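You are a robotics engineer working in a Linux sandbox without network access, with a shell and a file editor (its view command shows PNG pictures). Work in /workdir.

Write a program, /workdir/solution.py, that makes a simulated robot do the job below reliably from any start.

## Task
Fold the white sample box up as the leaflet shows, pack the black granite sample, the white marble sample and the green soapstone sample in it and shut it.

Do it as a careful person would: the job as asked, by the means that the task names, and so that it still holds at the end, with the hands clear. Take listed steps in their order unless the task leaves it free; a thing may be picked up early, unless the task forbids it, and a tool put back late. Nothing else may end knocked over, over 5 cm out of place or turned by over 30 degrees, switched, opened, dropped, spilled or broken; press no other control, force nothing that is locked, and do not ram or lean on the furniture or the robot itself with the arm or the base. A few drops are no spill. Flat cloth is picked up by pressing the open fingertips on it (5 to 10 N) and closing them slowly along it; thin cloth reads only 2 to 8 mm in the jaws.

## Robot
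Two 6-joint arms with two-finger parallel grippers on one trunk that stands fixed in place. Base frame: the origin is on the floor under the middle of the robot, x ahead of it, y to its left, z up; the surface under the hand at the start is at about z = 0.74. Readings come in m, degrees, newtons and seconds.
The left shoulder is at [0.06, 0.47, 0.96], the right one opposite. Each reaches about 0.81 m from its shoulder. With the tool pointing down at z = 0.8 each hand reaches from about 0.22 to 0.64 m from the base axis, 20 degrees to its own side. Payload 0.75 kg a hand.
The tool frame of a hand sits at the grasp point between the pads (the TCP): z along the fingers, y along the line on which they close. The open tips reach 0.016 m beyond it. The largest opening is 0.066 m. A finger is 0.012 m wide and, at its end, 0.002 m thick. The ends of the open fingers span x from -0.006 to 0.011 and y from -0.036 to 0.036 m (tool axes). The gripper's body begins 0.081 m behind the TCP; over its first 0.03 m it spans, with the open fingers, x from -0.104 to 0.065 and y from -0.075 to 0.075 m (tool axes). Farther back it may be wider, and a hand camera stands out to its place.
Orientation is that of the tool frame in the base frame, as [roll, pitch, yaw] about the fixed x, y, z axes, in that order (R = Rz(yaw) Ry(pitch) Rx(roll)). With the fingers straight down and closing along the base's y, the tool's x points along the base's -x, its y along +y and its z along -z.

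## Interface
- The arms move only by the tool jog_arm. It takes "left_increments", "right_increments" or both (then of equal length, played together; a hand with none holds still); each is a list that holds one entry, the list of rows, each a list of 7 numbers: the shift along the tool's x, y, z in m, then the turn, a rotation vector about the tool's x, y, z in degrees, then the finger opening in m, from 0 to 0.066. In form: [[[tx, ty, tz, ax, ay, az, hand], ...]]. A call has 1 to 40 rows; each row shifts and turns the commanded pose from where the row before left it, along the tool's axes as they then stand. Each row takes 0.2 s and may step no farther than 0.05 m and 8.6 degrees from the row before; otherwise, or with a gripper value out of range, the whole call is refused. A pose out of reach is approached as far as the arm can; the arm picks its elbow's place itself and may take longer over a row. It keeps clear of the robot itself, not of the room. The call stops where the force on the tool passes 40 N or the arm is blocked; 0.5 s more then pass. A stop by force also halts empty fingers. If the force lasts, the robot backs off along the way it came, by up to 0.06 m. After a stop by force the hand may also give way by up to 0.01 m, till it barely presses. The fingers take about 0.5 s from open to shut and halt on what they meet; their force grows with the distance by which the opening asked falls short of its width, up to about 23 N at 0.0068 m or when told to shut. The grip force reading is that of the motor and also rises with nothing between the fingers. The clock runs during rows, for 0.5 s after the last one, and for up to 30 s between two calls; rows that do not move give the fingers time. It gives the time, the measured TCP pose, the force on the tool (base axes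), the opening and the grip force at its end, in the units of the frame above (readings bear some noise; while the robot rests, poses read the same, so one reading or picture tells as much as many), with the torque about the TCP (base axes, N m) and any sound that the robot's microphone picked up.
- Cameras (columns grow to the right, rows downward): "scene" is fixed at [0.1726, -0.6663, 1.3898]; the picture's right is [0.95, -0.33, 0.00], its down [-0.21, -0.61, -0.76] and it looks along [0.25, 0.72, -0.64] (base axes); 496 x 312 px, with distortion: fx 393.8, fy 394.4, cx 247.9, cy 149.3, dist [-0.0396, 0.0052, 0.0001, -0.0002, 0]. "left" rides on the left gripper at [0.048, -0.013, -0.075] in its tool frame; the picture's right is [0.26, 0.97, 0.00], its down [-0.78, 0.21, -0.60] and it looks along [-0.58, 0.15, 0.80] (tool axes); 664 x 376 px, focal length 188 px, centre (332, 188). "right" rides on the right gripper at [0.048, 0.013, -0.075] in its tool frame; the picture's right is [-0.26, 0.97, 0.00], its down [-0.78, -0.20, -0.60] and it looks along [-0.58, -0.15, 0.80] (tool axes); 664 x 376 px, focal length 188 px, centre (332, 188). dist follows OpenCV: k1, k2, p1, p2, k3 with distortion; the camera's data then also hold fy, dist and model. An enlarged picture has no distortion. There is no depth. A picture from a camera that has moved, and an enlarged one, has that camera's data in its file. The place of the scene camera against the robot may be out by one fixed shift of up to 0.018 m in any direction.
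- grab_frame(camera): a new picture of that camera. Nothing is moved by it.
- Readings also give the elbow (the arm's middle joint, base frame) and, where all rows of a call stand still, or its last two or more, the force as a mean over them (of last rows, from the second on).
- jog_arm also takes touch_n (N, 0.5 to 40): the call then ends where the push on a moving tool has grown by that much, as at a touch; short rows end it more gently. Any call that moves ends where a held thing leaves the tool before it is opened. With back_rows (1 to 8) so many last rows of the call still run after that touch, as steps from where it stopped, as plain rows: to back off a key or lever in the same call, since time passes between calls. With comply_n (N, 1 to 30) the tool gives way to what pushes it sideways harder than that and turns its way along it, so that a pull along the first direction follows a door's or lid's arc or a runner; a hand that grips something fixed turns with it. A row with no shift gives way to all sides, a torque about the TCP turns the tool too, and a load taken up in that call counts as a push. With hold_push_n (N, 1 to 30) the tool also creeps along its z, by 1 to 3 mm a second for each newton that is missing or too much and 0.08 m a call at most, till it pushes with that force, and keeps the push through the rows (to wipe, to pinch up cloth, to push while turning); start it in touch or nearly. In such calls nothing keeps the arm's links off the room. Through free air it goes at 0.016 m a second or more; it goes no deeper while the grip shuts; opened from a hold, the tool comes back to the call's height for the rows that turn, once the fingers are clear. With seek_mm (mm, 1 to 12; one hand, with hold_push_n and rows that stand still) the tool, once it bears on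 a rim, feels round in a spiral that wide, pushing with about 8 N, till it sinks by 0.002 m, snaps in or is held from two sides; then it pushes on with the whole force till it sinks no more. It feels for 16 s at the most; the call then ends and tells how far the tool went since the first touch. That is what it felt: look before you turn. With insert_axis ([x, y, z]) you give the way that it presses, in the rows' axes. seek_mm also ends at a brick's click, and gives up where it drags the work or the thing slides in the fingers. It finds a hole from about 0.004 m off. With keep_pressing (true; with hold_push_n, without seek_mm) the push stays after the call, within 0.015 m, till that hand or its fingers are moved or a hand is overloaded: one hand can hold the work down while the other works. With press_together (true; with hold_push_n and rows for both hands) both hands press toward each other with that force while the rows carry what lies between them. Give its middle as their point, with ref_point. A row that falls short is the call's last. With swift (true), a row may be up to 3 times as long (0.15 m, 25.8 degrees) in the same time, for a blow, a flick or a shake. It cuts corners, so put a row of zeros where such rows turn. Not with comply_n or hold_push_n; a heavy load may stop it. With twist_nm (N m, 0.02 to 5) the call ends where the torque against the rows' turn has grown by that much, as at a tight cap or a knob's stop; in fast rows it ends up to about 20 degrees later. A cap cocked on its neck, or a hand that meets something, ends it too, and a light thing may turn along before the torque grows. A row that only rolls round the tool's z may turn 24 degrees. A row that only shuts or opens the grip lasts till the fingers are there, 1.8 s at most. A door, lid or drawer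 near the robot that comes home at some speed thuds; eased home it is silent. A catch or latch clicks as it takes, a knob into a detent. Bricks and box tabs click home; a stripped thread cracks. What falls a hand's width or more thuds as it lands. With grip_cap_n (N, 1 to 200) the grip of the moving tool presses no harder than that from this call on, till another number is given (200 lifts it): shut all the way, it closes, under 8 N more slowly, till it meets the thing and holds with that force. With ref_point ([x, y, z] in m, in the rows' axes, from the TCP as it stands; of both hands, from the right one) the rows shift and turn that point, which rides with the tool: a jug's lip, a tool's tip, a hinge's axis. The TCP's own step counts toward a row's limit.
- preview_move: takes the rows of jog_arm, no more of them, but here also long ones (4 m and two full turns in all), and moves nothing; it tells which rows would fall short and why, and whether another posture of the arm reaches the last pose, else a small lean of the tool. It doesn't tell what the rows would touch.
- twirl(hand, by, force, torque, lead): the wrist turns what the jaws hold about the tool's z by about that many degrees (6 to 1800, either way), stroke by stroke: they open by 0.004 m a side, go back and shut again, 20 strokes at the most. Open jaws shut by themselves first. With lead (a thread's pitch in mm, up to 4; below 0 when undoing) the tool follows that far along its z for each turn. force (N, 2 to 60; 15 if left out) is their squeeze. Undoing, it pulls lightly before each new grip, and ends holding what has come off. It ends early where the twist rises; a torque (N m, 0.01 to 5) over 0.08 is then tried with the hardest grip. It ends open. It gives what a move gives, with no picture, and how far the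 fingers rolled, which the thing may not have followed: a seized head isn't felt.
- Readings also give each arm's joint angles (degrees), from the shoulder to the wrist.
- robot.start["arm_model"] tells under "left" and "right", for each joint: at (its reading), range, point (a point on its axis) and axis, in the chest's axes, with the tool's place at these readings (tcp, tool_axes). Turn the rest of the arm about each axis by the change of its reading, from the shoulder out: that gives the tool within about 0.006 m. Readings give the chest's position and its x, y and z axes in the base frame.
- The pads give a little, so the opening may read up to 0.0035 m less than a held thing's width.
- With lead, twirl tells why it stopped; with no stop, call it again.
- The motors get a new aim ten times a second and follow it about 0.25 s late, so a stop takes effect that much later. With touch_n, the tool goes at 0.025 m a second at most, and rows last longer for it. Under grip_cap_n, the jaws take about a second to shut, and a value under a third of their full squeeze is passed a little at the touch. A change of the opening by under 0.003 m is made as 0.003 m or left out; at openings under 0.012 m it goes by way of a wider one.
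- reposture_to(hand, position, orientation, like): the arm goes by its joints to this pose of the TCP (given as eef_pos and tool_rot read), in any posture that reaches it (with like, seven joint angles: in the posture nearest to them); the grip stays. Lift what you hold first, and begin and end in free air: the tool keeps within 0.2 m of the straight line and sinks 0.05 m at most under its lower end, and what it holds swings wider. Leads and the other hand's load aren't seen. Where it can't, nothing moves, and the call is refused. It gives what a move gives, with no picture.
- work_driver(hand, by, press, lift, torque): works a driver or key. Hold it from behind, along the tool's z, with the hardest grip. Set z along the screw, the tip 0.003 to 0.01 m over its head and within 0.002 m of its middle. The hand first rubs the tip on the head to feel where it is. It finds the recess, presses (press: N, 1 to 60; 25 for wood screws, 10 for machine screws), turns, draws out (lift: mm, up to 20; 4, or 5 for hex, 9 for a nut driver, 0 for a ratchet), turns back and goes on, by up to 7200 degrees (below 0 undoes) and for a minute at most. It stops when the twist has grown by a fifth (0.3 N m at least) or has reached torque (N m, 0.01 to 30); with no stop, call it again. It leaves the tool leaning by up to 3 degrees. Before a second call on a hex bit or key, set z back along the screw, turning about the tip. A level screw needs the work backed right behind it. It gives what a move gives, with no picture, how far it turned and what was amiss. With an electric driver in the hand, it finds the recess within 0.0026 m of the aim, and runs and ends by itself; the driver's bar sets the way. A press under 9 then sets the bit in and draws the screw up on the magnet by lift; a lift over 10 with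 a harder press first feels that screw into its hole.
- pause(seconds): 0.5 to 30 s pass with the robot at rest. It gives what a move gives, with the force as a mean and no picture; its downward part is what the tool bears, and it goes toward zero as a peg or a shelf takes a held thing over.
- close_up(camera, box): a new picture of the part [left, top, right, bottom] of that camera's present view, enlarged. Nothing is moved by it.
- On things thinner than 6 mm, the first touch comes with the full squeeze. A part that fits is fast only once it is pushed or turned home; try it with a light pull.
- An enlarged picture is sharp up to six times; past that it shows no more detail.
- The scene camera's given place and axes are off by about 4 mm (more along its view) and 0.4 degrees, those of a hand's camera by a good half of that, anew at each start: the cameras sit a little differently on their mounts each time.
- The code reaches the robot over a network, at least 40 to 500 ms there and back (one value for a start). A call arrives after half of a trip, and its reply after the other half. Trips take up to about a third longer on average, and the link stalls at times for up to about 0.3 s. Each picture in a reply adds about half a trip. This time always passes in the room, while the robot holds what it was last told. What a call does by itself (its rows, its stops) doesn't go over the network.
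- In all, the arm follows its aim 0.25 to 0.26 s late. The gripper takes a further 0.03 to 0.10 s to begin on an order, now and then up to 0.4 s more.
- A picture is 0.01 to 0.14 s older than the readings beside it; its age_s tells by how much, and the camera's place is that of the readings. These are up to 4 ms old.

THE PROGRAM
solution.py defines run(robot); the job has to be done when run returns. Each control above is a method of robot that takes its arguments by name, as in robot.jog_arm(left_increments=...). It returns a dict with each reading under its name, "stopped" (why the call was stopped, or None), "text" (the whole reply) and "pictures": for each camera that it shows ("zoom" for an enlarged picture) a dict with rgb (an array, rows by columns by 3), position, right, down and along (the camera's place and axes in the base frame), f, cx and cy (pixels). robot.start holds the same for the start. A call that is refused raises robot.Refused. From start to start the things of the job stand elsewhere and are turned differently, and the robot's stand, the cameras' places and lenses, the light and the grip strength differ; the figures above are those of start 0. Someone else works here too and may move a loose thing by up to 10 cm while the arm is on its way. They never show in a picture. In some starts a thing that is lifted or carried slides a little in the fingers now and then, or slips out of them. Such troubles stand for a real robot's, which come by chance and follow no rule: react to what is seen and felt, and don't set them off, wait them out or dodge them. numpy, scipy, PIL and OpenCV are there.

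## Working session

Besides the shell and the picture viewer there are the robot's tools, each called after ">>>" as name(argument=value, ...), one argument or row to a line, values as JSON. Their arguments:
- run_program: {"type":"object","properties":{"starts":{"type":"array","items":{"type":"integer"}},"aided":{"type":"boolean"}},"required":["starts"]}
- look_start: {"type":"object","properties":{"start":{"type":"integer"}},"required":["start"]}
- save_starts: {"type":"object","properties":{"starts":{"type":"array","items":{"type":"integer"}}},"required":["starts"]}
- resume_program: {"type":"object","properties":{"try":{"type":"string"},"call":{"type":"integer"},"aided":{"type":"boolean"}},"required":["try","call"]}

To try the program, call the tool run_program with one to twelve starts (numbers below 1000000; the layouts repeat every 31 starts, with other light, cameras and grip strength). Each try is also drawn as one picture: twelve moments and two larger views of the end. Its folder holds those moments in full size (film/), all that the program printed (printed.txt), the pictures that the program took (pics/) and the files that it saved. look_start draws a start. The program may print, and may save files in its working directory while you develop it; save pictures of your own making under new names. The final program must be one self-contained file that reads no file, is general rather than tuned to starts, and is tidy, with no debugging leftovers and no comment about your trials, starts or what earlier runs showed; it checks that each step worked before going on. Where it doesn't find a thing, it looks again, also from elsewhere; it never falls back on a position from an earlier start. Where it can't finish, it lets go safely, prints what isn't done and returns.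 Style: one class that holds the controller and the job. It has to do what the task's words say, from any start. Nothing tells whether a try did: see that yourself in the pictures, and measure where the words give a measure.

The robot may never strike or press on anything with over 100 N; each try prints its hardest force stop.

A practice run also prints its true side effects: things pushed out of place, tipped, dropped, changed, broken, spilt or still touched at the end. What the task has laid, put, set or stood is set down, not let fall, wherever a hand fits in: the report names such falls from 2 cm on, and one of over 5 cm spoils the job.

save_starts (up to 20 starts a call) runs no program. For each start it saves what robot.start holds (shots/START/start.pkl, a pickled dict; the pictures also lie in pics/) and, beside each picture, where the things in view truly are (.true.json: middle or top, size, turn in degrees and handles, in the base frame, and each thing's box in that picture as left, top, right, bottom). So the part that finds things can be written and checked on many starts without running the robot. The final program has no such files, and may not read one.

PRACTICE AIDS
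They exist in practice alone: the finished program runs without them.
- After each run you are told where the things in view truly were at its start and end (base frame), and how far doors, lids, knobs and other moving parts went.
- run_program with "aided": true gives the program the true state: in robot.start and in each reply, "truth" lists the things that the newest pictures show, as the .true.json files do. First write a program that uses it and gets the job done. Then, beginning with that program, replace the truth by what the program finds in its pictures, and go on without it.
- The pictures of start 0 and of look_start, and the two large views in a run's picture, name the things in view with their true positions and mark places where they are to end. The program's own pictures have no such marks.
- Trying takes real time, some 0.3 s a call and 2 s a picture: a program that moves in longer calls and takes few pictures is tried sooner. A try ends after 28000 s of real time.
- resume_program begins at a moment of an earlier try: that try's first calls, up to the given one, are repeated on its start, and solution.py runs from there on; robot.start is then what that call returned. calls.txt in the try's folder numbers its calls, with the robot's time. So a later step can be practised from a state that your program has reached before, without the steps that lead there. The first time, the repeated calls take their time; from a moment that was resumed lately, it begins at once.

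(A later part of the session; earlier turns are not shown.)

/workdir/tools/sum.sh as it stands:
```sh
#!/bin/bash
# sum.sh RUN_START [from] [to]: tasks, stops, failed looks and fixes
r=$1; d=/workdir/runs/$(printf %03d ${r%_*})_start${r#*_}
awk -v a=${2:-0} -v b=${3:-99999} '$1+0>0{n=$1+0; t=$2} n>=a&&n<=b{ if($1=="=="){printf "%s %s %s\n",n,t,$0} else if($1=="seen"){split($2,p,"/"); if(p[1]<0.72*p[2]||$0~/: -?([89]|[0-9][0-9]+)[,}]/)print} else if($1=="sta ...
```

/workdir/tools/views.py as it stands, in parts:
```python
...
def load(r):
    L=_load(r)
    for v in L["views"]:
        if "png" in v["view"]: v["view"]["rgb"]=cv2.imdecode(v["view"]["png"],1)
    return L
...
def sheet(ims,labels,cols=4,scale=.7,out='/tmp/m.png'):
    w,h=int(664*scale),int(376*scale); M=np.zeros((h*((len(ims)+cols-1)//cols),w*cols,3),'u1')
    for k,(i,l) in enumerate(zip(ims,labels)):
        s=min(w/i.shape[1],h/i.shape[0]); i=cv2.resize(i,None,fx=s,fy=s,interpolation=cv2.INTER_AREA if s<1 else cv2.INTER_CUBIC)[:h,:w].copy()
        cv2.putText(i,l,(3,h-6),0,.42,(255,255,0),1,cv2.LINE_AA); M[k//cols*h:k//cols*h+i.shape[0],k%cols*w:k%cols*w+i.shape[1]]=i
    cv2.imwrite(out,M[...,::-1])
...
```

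```bash
cd /workdir && bash tools/sum.sh 61_63 | cut -c1-400 | grep -E "==" | tail -8; n=$(grep -n "== lift the lid 0" runs/061_start63/log.txt | cut -d: -f1); m=$(grep -n "== lift the lid 1" runs/061_start63/log.txt | cut -d: -f1); sed -n "$((n-2)),$((m+8))p" runs/061_start63/log.txt | sed -E 's/^([0-9]+) t[0-9]+ [a-z_<>]+:[0-9]+ /\1 /' | grep -v "travel\|MARK\|amiss \[\]\| go $\|look_over\|set_up [lr]" | cut -c1-170 | head -70
```

```text
495 t1418 == pack the black granite sample 0;
509 t1452 == pack the white marble sample 0;
523 t1482 == pack the green soapstone sample 0;
539 t1516 == lift the lid 0; 553 t1547 == shut the lid 0;
568 t1581 == shut the lid 1;
599 t1656 == lift the lid 1;
681 t1919 == lift the lid 2;
759 t2143 == shut the lid 2;
538 set_gap R tip 63,3,5 miss -0,5,-4 F -2,-2,4 g54.2 sideR=89.0 box 379,50,173 
539 pack R tip 63,5,73 miss 0,7,-7 F 1,-0,-5 g54.5 
== lift the lid 0
  choose right 231 room 10.2
543 hold_down L tip 39,-70,47 miss -1,-2,-1 F -3,4,25 g0.0 
   seen 54/55 v82 [3.1 1.3 0.3] {'top': -7, 'inner': 7}
546 lift_lid R tip 3,254,14 miss 3,-3,-1 F 4,3,5 g40.3 
547 lift_lid R tip 2,253,16 miss 2,-3,1 F 1,-1,0 g2.0 lid=1.6 flap=59.6 
548 lift_lid R tip 3,218,121 miss 3,0,-0 F 7,5,-4 g1.7 front=90.6 lid=10.2 flap=44.1 box 379,50,173 tilt3 
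549 lift_lid R tip 3,128,186 miss 3,4,0 F 9,14,-4 g2.0 flap=26.8 box 380,50,173 tilt3 
550 set_gap R tip -1,129,188 miss -1,5,2 F 6,12,-3 g40.0 front=89.4 lid=8.9 flap=42.6 front earR=89.6 box 380,50,173 
551 lift_lid R tip -3,123,232 miss -3,6,2 F 9,14,-4 g40.0 back=15.3 lid=-1.7 
   found [381.1  53.3 173.6] {'back': 12, 'lid': 3, 'flap': 39}
   seen 120/122 v83 [0.  1.3 0.5] {'top': -7, 'inner': 7, 'lid': 4}
   folds {'front': 89, 'top': 82, 'inner': 97, 'back': 13, 'lid': 2, 'flap': 43, 'sideR': 89, 'front earR': 90, 'back earR': 93, 'wingR': 100, 'sideL': 90, 'front earL': 
== shut the lid 0
  choose right 278 room 7.2
555 let_go L tip 38,-73,103 miss 1,-4,-5 F 0,-0,-6 g0.0 
557 hold_down L tip 40,-70,48 miss 0,-2,0 F 2,-1,28 g0.0 
558 hold_down L tip 40,-70,48 miss 0,-2,0 F 2,-3,26 g0.0 
UPSET a move was stopped
561 free_hands L tip 40,-70,48 miss -0,-2,0 F 6,-5,21 g0.0 front=89.4 
562 set_gap R tip 0,266,79 miss 1,-6,3 F -5,-2,-5 g0.0 
563 free_hands R tip 3,262,103 miss 2,-4,3 F 1,1,-7 g0.0 
564 set_gap L tip 40,-70,48 miss -0,-2,0 F 6,-4,22 g0.0 
565 free_hands L tip 44,-73,94 miss 4,-3,-6 F 0,0,-6 g0.0 
566 set_gap R tip 2,261,103 miss 2,-5,3 F 1,0,-6 g0.0 
   found [382.   53.3 175.2] {}
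   seen 117/171 v84 [-0.8  0.4  0.3] {'top': -7, 'inner': 7, 'back': 3, 'lid': 6}
   amiss ['flap', 'wingL']
   found [382.   53.3 175.5] {'flap': 93, 'wingL': 122}
   seen 144/156 v84 [-0.5  0.2  0.5] {'top': -7, 'inner': 7, 'lid': 6, 'flap': 46, 'wingL': 21}
   folds {'front': 89, 'top': 82, 'inner': 97, 'back': 11, 'lid': 3, 'flap': 91, 'sideR': 89, 'front earR': 90, 'back earR': 94, 'wingR': 100, 'sideL': 89, 'front earL': 
== shut the lid 1
  choose right 291 room 10.0
571 hold_down L tip -39,-70,48 miss 1,-2,-0 F 1,-1,25 g0.0 front=90.3 
   seen 0/1 v85 [-0.5  0.2  0.5] {'top': -7, 'inner': 7, 'lid': 9, 'flap': 79, 'wingL': 21}
574 swing_lid R tip 6,234,16 miss 6,-7,3 F 5,4,3 g0.0 back=5.8 lid=-3.3 flap=26.7 
575 swing_lid R tip 8,29,90 miss 8,-2,-4 F 4,6,3 g0.0 back=8.1 
576 swing_lid L tip -40,-118,66 miss -0,-0,-2 F -9,5,-4 g0.0 front=89.3 
577 go R tip 5,25,84 miss 5,-1,-3 F 4,7,3 g0.0 
578 go R tip 4,19,81 miss 4,-2,-2 F 6,8,3 g0.0 
579 go R tip 5,15,72 miss 5,-1,-4 F 5,7,4 g0.0 
  choose left 44 room 3.5
   seen 0/0 v86 [-0.5  0.2  0.5] {'top': -7, 'inner': 7, 'back': 82, 'lid': 70}
582 go L tip 20,-52,98 miss -1,-0,1 F -2,2,4 g45.5 
583 go L tip 20,-54,90 miss -1,0,1 F -0,2,4 g45.5 
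584 swing_lid R tip 26,73,24 miss 4,-2,-1 F 5,7,3 g0.0 
585 go L tip 25,-45,81 miss 4,1,-4 F 4,-8,1 g45.5 
586 go L tip 28,-33,82 miss 6,4,-4 F 3,-8,2 g45.5 
587 go L tip 28,-27,77 miss 6,3,-4 F 4,-7,3 g45.5 
588 go L tip 25,-28,73 miss 3,4,-2 F -4,7,-2 g45.5 
589 go L tip 23,-34,61 miss 1,1,-3 F 0,4,2 g45.5 
590 go L tip 24,-48,57 miss 2,-5,-8 F 4,-7,2 g56.5 
591 go L tip 24,-50,67 miss 2,-5,-7 F 5,-8,3 g56.5 
592 swing_lid L tip 25,-42,50 miss 3,-7,-10 F 4,-8,3 g29.6 
593 swing_lid L tip 23,-39,42 miss 1,-4,-9 F -4,9,-5 g29.6 
594 swing_lid R tip 28,110,82 miss 7,-5,-3 F -5,-6,-6 g0.0 
595 swing_lid L tip 22,-39,65 miss 0,-3,-6 F -0,-1,-6 g29.6 
596 swing_lid L tip 22,-39,145 miss 0,-4,-6 F 1,-1,-6 g29.6 
   found [383.5  49.2 174.5] {'back': 4, 'lid': 6, 'flap': 86}
   seen 99/106 v87 [ 1.2 -1.2  0.3] {'top': -7, 'inner': 7, 'lid': 7, 'flap': 59, 'wingL': 21}
   folds {'front': 90, 'top': 82, 'inner': 97, 'back': 6, 'lid': 5, 'flap': 86, 'sideR': 90, 'front earR': 90, 'back earR': 94, 'wingR': 102, 'sideL': 89, 'front earL': 9
== lift the lid 1
  choose left 156 room -9.7
   worth here 0.90, best 1.00
  station [383.2  49.8 174.3] [380. 100. 173.] -8.10 0.72
  choose left 24 room 2.3
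```

```bash
cd /workdir && python3 - <<'E'
import sys; sys.path.insert(0,'tools')
from rv import *
L=load('61_77'); ims=[]
for k in (0,10):
    v=L['views'][k]; ims.append(cv2.imdecode(v['view']['png'],1) if 'png' in v['view'] else v['view']['rgb'])
sheet(ims,['0','10'],2,0.8)
E
```

```text
(no output)
```

View /tmp/m.png

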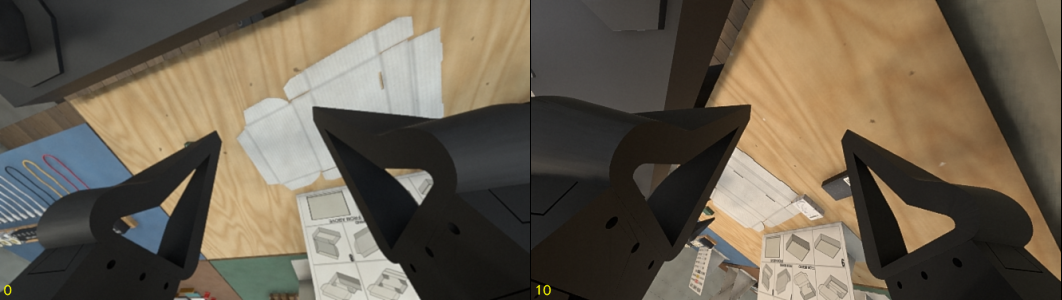

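```bash
cd /workdir; wc -l src/*; cat src/50_pack.py
```

```text
   225 src/00_head.py
   193 src/10_arm.py
   294 src/20_see.py
   217 src/25_find.py
   193 src/30_plan.py
   199 src/35_look.py
   665 src/40_fold.py
   222 src/50_pack.py
   152 src/60_job.py
  2360 total

    # ---------------------------------------------------------------- packing

    def grip_stroke(self, name, berth):
        """The ways to take a stone by its long faces and to set it down in a berth."""
        stone, ways, cost = self.stones[name], [], []
        for lean, flip, end, y in itertools.product(range(-40, 41, 8), (1, -1), (1, -1), (0, 8, -8)):
            axes = turn(EY * lean * DEG) @ np.c_[-flip * EX, flip * EY, -EZ]
            grip = self.poses_at(np.array([0, 0, -2 * MM]), axes)
            taken = stone @ grip
            placed = self.box() @ frame(turn(EZ * end * np.pi / 2), (berth * MM, y * MM, CARD + STONE[2] / 2)) @ grip
            ways.append([raised(taken, 0.06), taken, raised(taken, CARRY), raised(placed, CARRY), placed,
                         raised(placed, 0.06)])
            cost.append((0.1 * abs(lean) + 0.2 * abs(y)) * MM)
        return dict(ways=np.array(ways), cost=np.array(cost), gaps=[OPEN, OPEN, 0.05, 0.05, 0.054, 0.054],
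                    folds=[{}] * 6, touched=(name, *self.packed), fixed=3)

    def take_contents_along(self):
        """Keeps the packed stones' poses in step with that of the box."""
        self.stones.update({name: self.box() @ inside for name, inside in self.packed.items()})

    def berth_for(self, name):
        """The berth for a stone that suits it and the stones that are still to come."""
        waiting = [name] + [other for other in self.stones if other != name and other not in self.packed]
        free = [berth for berth in BERTHS
                if all(abs(berth - inside[0, 3] / MM) > 50 for inside in self.packed.values())]
        if len(free) < len(waiting):
            raise Trouble(f"there is no room in the box for the {STONES[name]}")
        merit = {}
        for stone, berth in itertools.product(waiting, free):
            stroke = self.grip_stroke(stone, berth)
            room = np.array([self.reach(hand, stroke["ways"]) for hand in HANDS])
            merit[stone, berth] = np.max(np.minimum(room, AMPLE) - stroke["cost"] - 0.02 * (room < 0))
        return max(itertools.permutations(free, len(waiting)),
                   key=lambda berths: sum(map(merit.get, zip(waiting, berths))) + 1 * MM * (berths[0] == 0))[0]

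    def pack(self, name):
        """Carries a stone into a free berth of the box and sets it down there."""
        hand, poses, _ = self.set_up(lambda: self.grip_stroke(name, self.berth_for(name)), stone=name)
        self.move(hand, poses[:2], 0.012, free=True)
        if self.miss(hand, poses[1])[2] > 7 * MM:
            raise Upset(f"a finger has landed on the {STONES[name]}")
        self.settle(hand, poses[1], 2 * MM)
        self.move(hand, [poses[1]] * 3, gap=[0.058, 0.05, 0.03])
        self.set_gap(hand, 0.03)
        grip, berth = np.linalg.inv(poses[1]) @ self.stones[name], np.linalg.inv(self.box()) @ poses[4]

        def carry_along(path, step, push=STONE_WEIGHT * EZ):
            try:
                if self.holds_stone(hand):
                    self.move(hand, path, step, push=push)
            finally:
                self.stones[name] = self.tool(hand) @ grip
            if not self.holds_stone(hand):
                raise Upset(f"the {STONES[name]} is not in the hand")

        carry_along(poses[2], 0.012)
        q = self.readings_for(hand, poses[2:4])[0]
        way = [self.true_chain(hand, q[0] + share * (q[1] - q[0]))[0] for share in np.linspace(0, 1, 7)[1:]]
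        carry_along([frame(turn(EZ * np.arctan2(*(pose[:3, :3] @ poses[2, :3, :3].T)[[1, 0], 0])) @ poses[2, :3, :3],
                           (*pose[:2, 3], poses[3, 2, 3])) for pose in way], 0.025)
        for _ in range(3):
            self.doubt_box(1 * MM, 0.3 * DEG)
            if self.confirm(self.take(hand)) is None:
                self.survey(OTHER[hand], moved=True)
                self.park(OTHER[hand])
            down = self.box() @ berth
            carry_along([raised(down, CARRY), raised(down, 22 * MM)], 0.01)
            down = frame(origin=-0.7 * self.miss(hand, raised(down, 22 * MM)) * (1, 1, 0)) @ down
            carry_along([raised(down, 8 * MM), down, raised(down, -1 * MM)], 0.004,
                        np.outer([STONE_WEIGHT, STONE_WEIGHT, -4], EZ))
            if self.miss(hand, down)[2] < 12 * MM:
                break
            carry_along(raised(down, CARRY), 0.012)
        else:
            raise Upset(f"the {STONES[name]} does not reach the bottom of the box")
        self.set_gap(hand, 0.054)
        self.packed[name] = berth @ grip
        self.take_contents_along()
        self.move(hand, raised(down, 0.07), 0.012)

    def holds_stone(self, hand):
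        return self.grips(hand) and abs(self.opening(hand) - STONE[1]) < 6 * MM

    # ---------------------------------------------------------------- the lid

    def flap_stroke(self):
        """The fingers take the standing flap and lift the lid by it."""
        first, flap = self.fold("back"), self.fold("flap")
        schedule = [dict(back=angle) for angle in np.linspace(first, 72, 7)]
        ways, cost = [], []
        for bend, give in ((0, 0.15), (18, 0.15), (18, 0.5)):
            panels = np.array([self.crease("flap", dict(folds, flap=flap + bend - give * (folds["back"] - first)))
                               for folds in schedule])
            for along, lean, flip in itertools.product((0, 25, -25, 50, -50), range(-45, 46, 9), (1, -1)):
                grip = self.poses_at(np.array([15, along, 0]) * MM,
                                     turn(EZ * lean * DEG) @ np.c_[flip * EY, -flip * EZ, -EX])
                back = frame(origin=0.045 * turn(EZ * lean * DEG) @ EX)
                ways.append([panels[0] @ back @ grip, *(panels @ grip), panels[-1] @ back @ grip])
                cost.append((0.05 * abs(lean) + 0.04 * abs(along) + 0.05 * bend + 2 * give) * MM)
        return dict(ways=np.array(ways), cost=np.array(cost), gaps=[0.04, 0.04] + [0.003] * 6 + [0.04],
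                    folds=schedule[:1] + schedule + schedule[-1:], touched=("flap",),
                    holds=[(x, -68, 48) for x in (0, 40, -40)])

    def lift_lid(self):
        """Bends the back wall up by the lid, so that a finger fits under the lid from then on."""
        hand, poses, stroke = self.set_up(self.flap_stroke)
        with self.stroke_by(hand, dict(back=18, lid=2, flap=self.fold("flap"))):
            self.move(hand, poses[1], 0.01, free=True)
            self.move(hand, [poses[1]] * 3, gap=[0.025, 0.01, 0.0])
            self.sweep_through(hand, poses[2:-1], [2 * EZ] * (len(poses) - 3), 0.012)
            self.set_gap(hand, 0.04)
            self.move(hand, poses[-1], 0.015)

    def lid_stroke(self):
        """The shut fingers push the lid up from behind and over, until the flap hangs just above the front wall."""
        back, lid = self.fold("back"), self.fold("lid")
        schedule = [dict(back=angle, lid=lid) for angle in self.sweep(back, 90)]
        schedule += [dict(back=90, lid=angle) for angle in np.linspace(lid, max(lid, 42), 6)[1:]]
        axes = self.attitudes(72, 12)
        axes = axes[axes[:, :, 2] @ self.box()[:3, 1] < -0.3]
        points = np.array([(np.interp(folds["back"] + folds["lid"], (30, 70, 130), (0.122, 0.108, LID_LEVER)), 0)
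                           for folds in schedule])
        stroke = self.poke_stroke("lid", schedule + [dict(back=90, lid=70), dict(back=90, lid=90)],
                                  np.r_[points, points[[-1, -1]]], axes)
        ways = stroke["ways"][:, :-2]
        ways[:, 0] = ways[:, 1]
        ways[:, 0, :3, 3] += 0.035 * self.box()[:3, 1]
        count = len(schedule) + 2
        lean = axes[:, :, 2] @ self.box()[:3, :3]
        return dict(stroke, ways=ways, gaps=stroke["gaps"][:count], folds=stroke["folds"][:count],
                    cost=10 * MM * np.abs(lean[:, 1] + 0.75) + 5 * MM * np.abs(lean[:, 0]),
                    touched=("lid", "flap"), holds=[(x, -68, 48) for x in (0, 40, -40)])

    def cap_stroke(self, hand):
        """One open finger rides on the lid while the other swings the flap in and lets it go behind the front wall.

        Each key: the lid's slope and the flap's fold, where the riding finger is along and above the lid, the roll of
        the hand against the lid, and its opening.
        """
        flap = self.fold("flap")
        first = np.interp(flap, (20, 57), (123, 115))
        keys = np.array([(23, flap, first, 35, 32, 46), (23, flap, first, 5, 32, 46), (22, flap, first, 0, 32, 46),
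                         (22, 70, 105, 0, 32, 46), (22, 90, 96, 0, 32, 46), (21, 108, 88, 0, 32, 46),
                         (17, 108, 88, 0, 32, 46), (12, 106, 89, 0, 32, 46),
                         (11, 88, 91, 0, 23, 57), (10, 88, 93, 0, 8, 57),
                         (5, 86, 95, 0, 0, 30), (0, 86, 95, 0, 0, 30), (0, 86, 95, 60, 0, 30)])
        folds = [dict(back=86, lid=94 - slope, flap=angle) for slope, angle in keys[:, :2]]
        lids, gaps = np.array([self.crease("lid", fold) for fold in folds]), keys[:, 5] * MM
        rolls = Rotation.from_rotvec(np.outer(-keys[:, 4] * DEG, EY)).as_matrix()
        ways, cost = [], []
        for along, lean, flip in itertools.product((0, 25, -25), range(-40, 41, 8), (1, -1)):
            points = np.c_[keys[:, 2], np.full(len(keys), along), -1.5 - keys[:, 3]] * MM
            axes = rolls @ turn(EX * lean * DEG) @ np.c_[-flip * EY, flip * EX, EZ]
            corner = TIP + EX * 4.5 * MM * np.clip(axes[-1, 2, 0] * 8, -1, 1) - np.outer(flip * gaps / 2, EY)
            ways.append(lids @ self.poses_at(points, axes, corner))
            cost.append((0.08 * abs(lean) + 0.05 * abs(along)) * MM)
        return dict(ways=np.array(ways), cost=np.array(cost), gaps=gaps, folds=folds, touched=("lid", "flap"),
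                    hands=[hand], held=3)

    def shifted(self, poses, x, y, z):
        """Poses moved along the axes of the box (mm)."""
        return frame(origin=self.box()[:3, :3] @ (x, y, z) * MM) @ poses

    def shut(self):
        """Shuts the lid and looks whether it has stayed shut."""
        hand, poses, stroke = self.set_up(self.lid_stroke)
        flap = self.fold("flap")
        with self.stroke_by(OTHER[hand], dict(back=88, lid=93, flap=86), dict(back=52, lid=52, flap=flap),
                            dict(back=25, lid=10, flap=flap)):
            self.swing_lid(hand, poses, stroke)

    def swing_lid(self, hand, poses, stroke):
        """One hand pushes the lid over and then backs the box; the other guides the flap in and presses it home."""
        self.move(hand, poses[1], 0.012, free=True)
        self.move(hand, poses[2:-2], 0.012, push=2 * np.array(stroke["pushes"][:-2]))
        if np.linalg.norm(self.miss(hand, poses[-3])) > 25 * MM:
            self.move(hand, poses[-4:-8:-1], 0.012)
            raise Upset("the lid does not give")
        guide, axes, inward = OTHER[hand], poses[:1, :3, :3], self.box()[:3, 1]
        trim = {h: np.zeros(3) for h in HANDS}

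        def on_lid(angle, radius=LID_LEVER):
            return self.touch("lid", dict(back=89, lid=angle), np.array([radius, 0]), axes)[0][0]

        def go(goals, pushes=None, step=0.005, gap=None):
            """Moves the hands, and trims their next moves by how far they ended above or below their goals."""
            self.move_both({h: frame(origin=trim[h]) @ pose for h, pose in goals.items()}, step, {guide: gap}, pushes)
            high = {h: self.miss(h, np.reshape(pose, (-1, 4, 4))[-1])[2] for h, pose in goals.items()}
            for h in goals:
                trim[h][2] = np.clip(trim[h][2] - 0.8 * high[h], -10 * MM, 12 * MM)
            return high

        self.expect("back", 90, 1)
        self.expect("lid", stroke["folds"][-1]["lid"], 3)
        (_, hold), self.holding = self.holding, None
        self.move(guide, [hold, raised(hold, 0.01), self.shifted(hold, 0, -50, 20)], 0.012)
        for angle in (52, 61, LID_AJAR + 2):
            go({hand: on_lid(angle)})
        self.expect("lid", LID_AJAR, 2)
        _, way, stroke = self.set_up(lambda: self.cap_stroke(guide))
        go({guide: way[1]})
        go({guide: way[2]})
        along = carry(np.linalg.inv(self.box()) @ way[2], TIP)[0] / MM
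        stop = self.poses_at(self.spot(along, 75, 25), axes[0])
        behind = [self.shifted(stop, 0, 12, height) for height in (60, 0)]
        self.move(hand, [raised(on_lid(LID_AJAR), 0.015), *behind, stop], 0.015)
        force = 0
        for k, more in zip(range(3, 8), (2, 1.5, 1, 0, 0)):
            force += more
            go({guide: way[k]}, {guide: force * inward - 2 * EZ}, 0.003)
            force = np.clip(force - 0.3 * self.miss(guide, way[k]) @ inward / MM, 0, 12)
        for k in (8, 9):
            go({guide: way[k]}, {guide: -4 * EZ}, 0.003, stroke["gaps"][k])
        self.move(guide, way[10], 0.004, stroke["gaps"][10], -6 * EZ)
        for force in (5, 9, 13, 18):
            self.move(guide, [way[11]] * 2, 0.004, push=-force * EZ)
            if self.miss(guide, way[11])[2] < 0:
                break
        self.move(hand, [self.shifted(stop, 0, 20, 0), self.shifted(stop, 0, 40, 60)], 0.012)
        self.move(guide, [way[11], raised(way[11], 0.02)], 0.004)
        self.move(guide, raised(way[11], 0.1), 0.012)
```

```bash
cd /workdir; cat src/60_job.py; cat src/25_find.py
```

```text
    # ---------------------------------------------------------------- the job

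    def work(self, *tasks):
        """Takes steps toward the first task that is not done, until all are.

        A task is what it is for, a test that is given the number of steps taken toward it, and the step, likewise.
        """
        taken = collections.Counter()
        while todo := [task for task in tasks if not task[1](taken[task[0]])]:
            what, _, step = todo[0]
            if taken[what] == MOST_TRIES:
                raise Trouble(f"failed to {what}")
            log("==", what, taken[what])
            self.cramped, self.whim = self.cramped if taken[what] else [], 2 * MM * min(taken[what], 2)
            try:
                step(taken[what])
            except Upset as upset:
                log("UPSET", upset)
                self.recover()
            taken[what] += 1

    def folding(self, name, least, step, gauge=None):
        """The task of folding a panel until it rests beyond an angle; a little less will do after repeated tries."""
        return (f"fold the {name}", lambda tries: self.fold(gauge or name) > least - 2 * max(tries - 1, 0),
                lambda _: step(name))

    def free_hands(self):
        """Sets down or lets go of whatever the hands hold, and takes them clear of the box and of each other."""
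        (holder, hold), self.holding = self.holding or (None, None), None
        if holder:
            with contextlib.suppress(Trouble):
                self.move(holder, [hold] * 2, push=-0.7 * HOLD_DOWN * EZ)
        first, second = sorted(HANDS, key=lambda h: h == holder)
        for hand in (first, second, first):
            with contextlib.suppress(Trouble):
                if self.holds_stone(hand):
                    self.move(hand, raised(self.tool(hand), 6 * MM - self.tip_height(hand)), 0.005, touch_n=10)
            with contextlib.suppress(Trouble):
                self.set_gap(hand, min(OPEN, self.opening(hand) + 0.012 * self.grips(hand)), grip_cap_n=200)
                if self.tip_height(hand) < 0.085:
                    self.move(hand, raised(self.tool(hand), 0.1 - self.tip_height(hand)), 0.012)
        for hand in HANDS:
            own, others = self.arm_points(hand), self.others(hand)
            aside = frame(origin=0.05 * unit((own.mean(0) - others.mean(0)) * (1, 1, 0))) @ self.tool(hand)
            close = np.linalg.norm(own[:, None] - others, axis=-1).min() < 0.06
            if close and self.room(hand, aside[None], self.gap[hand], self.card_points())[0] > 0:
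                with contextlib.suppress(Trouble):
                    self.move(hand, aside, 0.015)

    def recover(self):
        """After a stroke went wrong: frees the hands and sees how things stand."""
        for _ in range(3):
            self.free_hands()
            for name, pose in self.stones.items():
                self.stones[name] = flat_frame(*pose[:2, 3], np.arctan2(pose[1, 0], pose[0, 0]),
                                               min(pose[2, 3], TABLE + 0.012))
            hand = min(HANDS, key=lambda h: np.linalg.norm(self.tool(h)[:2, 3] - self.box()[:2, 3]))
            with contextlib.suppress(Upset):
                return self.survey(hand)
        raise Trouble("the hands keep being stopped")

    def raise_panel(self, name):
        """Bends a panel's edge off the table, unless it is so already, and folds the panel."""
        if self.edge_height(name) < 6 * MM:
            self.pinch(name)
        if self.edge_height(name) > 5 * MM:
            self.hook(name)

    def raising_strokes(self, name):
        """The strokes that it takes to fold a flat panel."""
        bent = dict(top=3, inner=7) if name == "inner" else {name: 12}
        return [self.supposing(bent, self.lift_stroke, name), self.pinch_stroke(name)]

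    def preparing(self, strokes):
        """The task of sliding the box, once, to where the strokes that a function gives are easy."""
        return "place the box", lambda tries: tries > 0, lambda _: self.station(strokes())

    def raise_sides(self):
        """Step 2 of the leaflet, the easier side first."""
        def ease(name):
            worth = min(self.prospects(stroke, np.eye(4)[None])[0] for stroke in self.raising_strokes(name))
            return worth + self.crease(name)[0, 3]

        first, second = sorted(SIDES, key=ease, reverse=True)
        self.work(self.folding(first, 77, self.raise_panel))
        self.work(self.preparing(lambda: self.raising_strokes(second)), self.folding(second, 77, self.raise_panel))

    def fold_ears(self):
        """Step 3: the four ears."""
        self.work(self.preparing(lambda: [self.ear_stroke(name) for name in FRONT_EARS + BACK_EARS]),
                  *(self.folding(name, 68, self.poke) for name in FRONT_EARS + BACK_EARS))

    def lock_front(self):
        """Steps 4 to 6: the front wall goes up, its inner wall over the ears, and the tabs into their slots."""
        def tucked(_):
            return self.clicks > 0 or self.fold("front") > 80 and self.fold("top") + self.fold("inner") > 165

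        def click(tries):
            if tries and not self.clicks:
                self.reseat()
            self.press_tabs((0, 0, 60, -60, 0)[tries])

        self.work(self.folding("inner", 36, self.raise_panel, "front"),
                  ("tuck the inner wall down", tucked, lambda _: self.tuck()),
                  ("click the tabs home", lambda tries: tries > 0 and self.clicks >= 2 - (tries > 2), click))

    def crease_lid(self):
        """Folds the back ears, the wings and the flap so far in that they clear the walls when the lid comes over."""
        self.work(*(self.folding(name, 88, self.poke) for name in BACK_EARS))
        self.work(self.preparing(lambda: sum(map(self.raising_strokes, WINGS + ("flap",)), [])),
                  *(self.folding(name, 88, self.raise_panel) for name in WINGS),
                  self.folding("flap", 40, self.raise_panel))

    def pack_stones(self):
        """Packs the samples in the order in which the task names them."""
        def closing_strokes():
            berths = zip(("green", "black", "white"), sorted(BERTHS, key=lambda berth: self.spot(berth, 0, 0)[0]))
            return [self.supposing(dict(back=17), self.lid_stroke), self.flap_stroke(),
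                    self.cap_stroke(OTHER[self.lid_hand()]), *(self.grip_stroke(*pair) for pair in berths)]

        self.work(self.preparing(closing_strokes),
                  *((f"pack the {STONES[name]}", lambda _, name=name: name in self.packed,
                     lambda _, name=name: self.pack(name)) for name in STONES))

    def shut_lid(self):
        """Steps 7 to 9: the back wall goes up and the lid over, with its wings and its flap inside."""
        self.work(("lift the lid", lambda _: self.fold("back") > 9, lambda _: self.lift_lid()),
                  ("shut the lid", lambda _: self.fold("back") > 80 and self.fold("back") + self.fold("lid") > 173,
                   lambda _: self.shut()))

    def stages(self):
        return [("find the things", self.find_everything), ("raise the sides", self.raise_sides),
                ("fold the ears in", self.fold_ears), ("lock the front wall", self.lock_front),
                ("fold the wings and the flap", self.crease_lid), ("pack the samples", self.pack_stones),
                ("shut the lid", self.shut_lid)]

    def run(self):
        """Does the stages in their order, says what came of it and takes the hands away."""
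        stages = self.stages()
        try:
            while stages:
                stages[0][1]()
                del stages[0]
        except (Trouble, self.robot.Refused) as trouble:
            print(f"Not done: {', '.join(what for what, _ in stages)} ({trouble}).")
            self.free_hands()
        else:
            print("The box is folded, packed and shut.")
        for hand in HANDS:
            with contextlib.suppress(Trouble):
                self.park(hand)

    # ---------------------------------------------------------------- finding things by their silhouettes

    def robot_solids(self):
        """The robot as convex solids, each given by its corners."""
        solids = [cuboid((-0.2, -0.6, TABLE), (BODY_FRONT, 0.6, BODY_TOP - 0.03))]
        for hand in HANDS:
            pose, points, _ = self.true_chain(hand)
            parts = self.finger_solids(self.opening(hand))
            parts += [cuboid(*block) * MM for block in HAND_BLOCKS[:1] + HAND_BLOCKS[2:]]
            solids += [carry(pose, part) for part in parts]
            ball = cuboid([-0.035] * 3, [0.035] * 3)
            solids += [np.vstack([points[k] + ball, points[k + 1] + ball]) for k in (1, 2)]
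        return solids

    def finger_solids(self, gap):
        corners = self.hand_corners(gap)[-8 * len(FINGER):]
        return [corners[corners[:, 1] * s > -1e-9] for s in (1, -1)]

    def finger_mask(self, view):
        """The pixels of a hand's camera that its own open fingers hide."""
        mask = self.cover(view, self.finger_solids(OPEN), camera=self.mount(view["hand"]))
        mask[-50:] = True
        return mask

    def stone_solids(self, without=None):
        return [carry(pose, cuboid(-STONE / 2, STONE / 2)) for name, pose in self.stones.items() if name != without]

    @staticmethod
    def leaflet_solid(pose):
        return carry(pose, cuboid((-LEAFLET[0] / 2, 0, -2 * MM), (LEAFLET[0] / 2, LEAFLET[1], 0)))

    def cover(self, view, solids, rim=0, camera=None):
        """The pixels that convex solids cover, with a rim of so many pixels."""
        camera = self.camera(view)[0] if camera is None else camera
        mask = np.zeros(view["grey"].shape, "u1")
        for corners in solids:
            depth = (corners - camera[:3, 3]) @ camera[:3, 2] - 10 * MM
            front, behind = corners[depth > 0], corners[depth <= 0]
            if len(front):
                share = depth[depth > 0, None] / (depth[depth > 0, None] - depth[depth <= 0])
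                cuts = front[:, None] + share[..., None] * (behind - front[:, None])
                pixels = self.project(view, camera, np.vstack([front, cuts.reshape(-1, 3)]))[0]
                cv2.fillConvexPoly(mask, cv2.convexHull(np.round(pixels * 8).astype("i4")), 1, shift=3)
        return (cv2.dilate(mask, np.ones((2 * rim + 1,) * 2, "u1")) if rim else mask) > 0

    def draw_box(self, view, camera, place=None, folds=None):
        """The box as the camera would see it: 1 on its white faces, 0 on its cut edges and all round it."""
        shift = np.eye(4) if place is None else flat_frame(*place) @ np.linalg.inv(self.box())
        poses = self.panel_poses(folds)
        owner, flat, starts, cut = self.corners
        poses = (shift @ np.array([poses[name] for name in NAMES]))[owner]
        lower = np.einsum("nij,nj->ni", poses[:, :3, :3], flat[:, 0]) + poses[:, :3, 3]
        outward = np.einsum("nij,nj->ni", poses[:, :3, :3], flat[:, 1])
        sight = camera[:3, 3] - lower
        near = (np.sum(sight * poses[:, :3, 2], 1) > CARD / 2)[:, None]
        faces = lower + np.array([near, ~near]) * poses[:, :3, 2] * CARD
        pixels = np.round(self.project(view, camera, faces)[0] * 8).astype("i4")
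        striped = cut & (np.sum(sight * outward, 1) > 0)
        following = np.arange(1, len(owner) + 1)
        following[starts[1:] - 1] = starts[:-1]
        stripes = np.stack([pixels[0], pixels[0, following], pixels[1, following], pixels[1]], 1)
        mask = np.zeros(view["grey"].shape, "u1")
        for k in np.argsort(np.maximum.reduceat(faces[..., 2].max(0), starts[:-1])):
            own = slice(starts[k], starts[k + 1])
            for stripe in stripes[own][striped[own]]:
                cv2.fillConvexPoly(mask, stripe, 0, shift=3)
            cv2.fillPoly(mask, [pixels[0, own]], 1, shift=3)
        return mask

    @staticmethod
    def model_corners():
        """The panels' corners: panel number, place and outward normal, each panel's first, and which start a cut."""
        owner, flat, cut = [], [], []
        for number, (_, _, _, outline, uncut) in enumerate(PANELS.values()):
            corners = np.c_[outline, np.zeros(len(outline))] * MM
            following = np.roll(corners, -1, 0)
            sense = np.sign(np.cross(corners, following)[:, 2].sum())
            flat += zip(corners, sense * np.cross(unit(following - corners), EZ))
            owner += [number] * len(corners)
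            cut += [k not in uncut for k in range(len(corners))]
        return np.array(owner), np.array(flat), np.searchsorted(owner, np.arange(len(PANELS) + 1)), np.array(cut)

    @staticmethod
    def support(evidence, mask):
        """The sum of the evidence under a mask."""
        x, y, width, height = cv2.boundingRect(mask.view("u1"))
        part = np.s_[y:y + height, x:x + width]
        return float(np.einsum("ij,ij->", evidence[part], mask[part].astype("f4")))

    def card_evidence(self, view):
        """How much each pixel speaks for the box's card; nothing where other things are known to be."""
        others = self.stone_solids() + ([] if self.leaflet is None else [self.leaflet_solid(self.leaflet)])
        camera = self.camera(view)[0]
        unknown = view["robot"] | self.cover(view, others, 2)
        rows, columns = np.indices(unknown.shape)
        rays = np.dstack([(np.dstack([columns, rows]) - view["centre"]) / view["focal"], np.ones(unknown.shape)])
        fall = np.maximum(-rays @ camera[2, :3], 0.5)
        area = ((camera[2, 3] - TABLE - 0.02) / view["focal"] / MM) ** 2 / fall ** 2
        return (view["card"] * ~unknown * area).astype("f4"), camera

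    def search_box(self, view, outcomes=({},), places=None):
        """The place of the box and the angles of its loose folds that explain a picture best.

        outcomes give the loose folds with the angles that they may be expected at; places are where the box may be.
        """
        evidence, camera = self.card_evidence(view)
        known = self.state[BOX_AT:BOX_AT + 3]
        spread = np.maximum(np.sqrt(np.diag(self.cov)[BOX_AT:BOX_AT + 3]), (4 * MM, 4 * MM, 1.5 * DEG))

        def score(place, folds):
            change = np.r_[(place - known) / spread, [(folds[name] - expected[name]) / 10 for name in folds]]
            return self.support(evidence, self.draw_box(view, camera, place, folds)) - 25 * np.log1p(change ** 2).sum()

        def settle_place(start, size=0.004, halvings=2):
            return climb(lambda place: score(place, folds), start, size * np.array([1, 1, 5]), halvings)

        found = []
        for expected in outcomes:
            place, folds = known, dict(expected)
            if places is not None:
                likely = sorted(places, key=lambda start: -score(start, folds))[:8]
                place = max((settle_place(start, 0.024, 3) for start in likely), key=lambda fit: fit[1])[0]
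            for step, reach in ((3, 240), (3, 30), (1.5, 6)):
                place = settle_place(place)[0]
                for name in expected:
                    low, high = FOLD_RANGE[KIND[name]]
                    angles = np.arange(max(low, folds[name] - reach), min(high, folds[name] + reach), step)
                    folds[name] = max([folds[name], *angles], key=lambda angle: score(place, {**folds, name: angle}))
            found.append((*settle_place(place), folds))
        place, _, folds = max(found, key=lambda fit: fit[1] + BENEFIT * (fit is found[0]))
        return place, folds

    def search_leaflet(self, views):
        """The pose of the leaflet, a sheet that leans back: paper inside its lower edges, wood outside."""
        slope, half = frame(turn(EX * LEAFLET_SLOPE)), LEAFLET[0] / 2
        probes = []
        for inset, sign in itertools.product((0.005, 0.015, 0.03), (1, -1)):
            foot = np.linspace((-half, sign * inset, 0), (half, sign * inset, 0), 20)
            flank = np.linspace((half - sign * inset, 0.01, 0), (half - sign * inset, 0.12, 0), 6)
            flanks = carry(slope, np.r_[flank, flank * (-1, 1, 1)])
            points = np.vstack([carry(slope, foot) if sign > 0 else foot, flanks])
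            probes += [(*point, sign) for point in points]
        probes, looks = np.array(probes), []
        for view in views:
            camera = self.camera(view)[0]
            known = view["robot"] | (cv2.dilate(self.draw_box(view, camera), np.ones((5, 5), "u1")) > 0)
            looks.append((view, camera, (cv2.medianBlur(view["card"], 5) * ~known).astype("f4")))

        def score(spots, yaw):
            points = carry(flat_frame(0, 0, yaw), probes[:, :3]) + np.c_[spots, np.zeros(len(spots))][:, None]
            return sum(sample(evidence, self.project(view, camera, points)[0], cv2.BORDER_CONSTANT) @ probes[:, 3]
                       for view, camera, evidence in looks)

        spots, yaws = np.mgrid[0.48:0.85:0.01, -0.25:0.45:0.01].reshape(2, -1).T, np.arange(-120, -59, 3) * DEG
        k, j = np.unravel_index(np.argmax([score(spots, yaw) for yaw in yaws]), (len(yaws), len(spots)))
        place = climb(lambda p: score(p[None, :2], p[2])[0], np.r_[spots[j], yaws[k]], (0.004, 0.004, DEG), 1)[0]
        return flat_frame(*place) @ slope

    def search_stone(self, view, name, near=None, reach=0.0):
        """The pose of a stone in a picture, or None. It is sought on the bare table, or within reach of near."""
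        camera = self.camera(view)[0]
        over_card = cv2.dilate(self.draw_box(view, camera), np.ones((7, 7), "u1")) > 0
        free = ~(view["robot"] | self.cover(view, self.stone_solids(name) + [self.leaflet_solid(self.leaflet)], 1))
        against_card = {"white": "veined", "black": "sooty"}.get(name, name)
        colour = (np.where(over_card, view[against_card], view[name]) * free).astype("f4")
        shape = np.where(over_card, colour, view["not_wood"] * free).astype("f4")
        grid = np.mgrid[0.16:0.84:0.004, -0.66:0.66:0.004, TABLE + 0.012:1:1].transpose(1, 2, 3, 0)[:, :, 0]
        pixels, depth = self.project(view, camera, grid)
        plan = sample(colour, pixels, cv2.BORDER_CONSTANT) * (depth > 0)
        blob = uniform_filter(plan, 11) - uniform_filter(plan, 31).clip(-0.3)
        allowed = (grid[..., 0] > BODY_FRONT + 0.03) & (np.abs(grid[..., 1]) < TABLE_END - 0.04)
        allowed &= (self.leaflet_distance(grid) > 0.02) & (depth > 0)
        if near is None:
            allowed &= uniform_filter(sample(over_card.astype("f4"), pixels), 9) < 0.1
        else:
            allowed &= np.linalg.norm(grid[..., :2] - near[:2], axis=-1) < reach
        for _ in range(3 if near is None else 1):
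            spot = grid.reshape(-1, 3)[np.argmax(np.where(allowed, blob, -9))]
            pose = self.fit_stone(view, name, spot, colour, shape, free)
            if pose is not None:
                return pose
            allowed &= np.linalg.norm(grid - spot, axis=-1) > 0.07
        return None

    def fit_stone(self, view, name, spot, colour, shape, free):
        """Fits a stone's outline to the evidence about a spot. Returns its pose, if it is a stone that lies there."""
        camera, on_card = self.camera(view)[0], self.on_card(spot)
        height = TABLE + STONE[2] / 2 + CARD * on_card

        def solid(place, grown=0.0):
            half = STONE / 2 + grown * (EX + EY)
            return carry(flat_frame(*place, height), cuboid(-half, half))

        def score(place):
            return self.support(shape, self.cover(view, [solid(place)], camera=camera))

        fits = [climb(score, (*spot[:2], yaw * DEG), (0.008, 0.008, 16 * DEG), 4) for yaw in (0, 60, 120)]
        place = max(fits, key=lambda fit: fit[1])[0]
        inside = self.cover(view, [solid(place)], camera=camera)
        around = self.cover(view, [solid(place, 0.015)], camera=camera) & ~inside
        area = cv2.contourArea(cv2.convexHull(self.project(view, camera, solid(place))[0].astype("f4"))) + 1
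        filled, shown = self.support(colour, inside) / area, np.count_nonzero(inside & free) / area
        ringed = self.support(shape, around) / (np.count_nonzero(around) + 1)
        strayed = np.linalg.norm(place[:2] - spot[:2])
        log("   stone", name, place / (MM, MM, DEG), "filled %.2f shown %.2f ring %.2f" % (filled, shown, ringed))
        fits = filled > 0.05 and shown > 0.6 and strayed < 0.04
        if on_card:
            fits &= ringed < (-0.1 if name == "white" else -0.4)
        else:
            fits &= ringed < -0.55 and score(place) > 0.3 * area
        return flat_frame(*place, height) if fits else None

    def on_card(self, point):
        """Whether a point of the room lies over a panel of the blank that is flat on the table."""
        return any(pose[2, 2] > 0.9 and self.outside_by(name, carry(np.linalg.inv(pose), point)[:2]) < 0
                   for name, pose in self.panel_poses().items())
```

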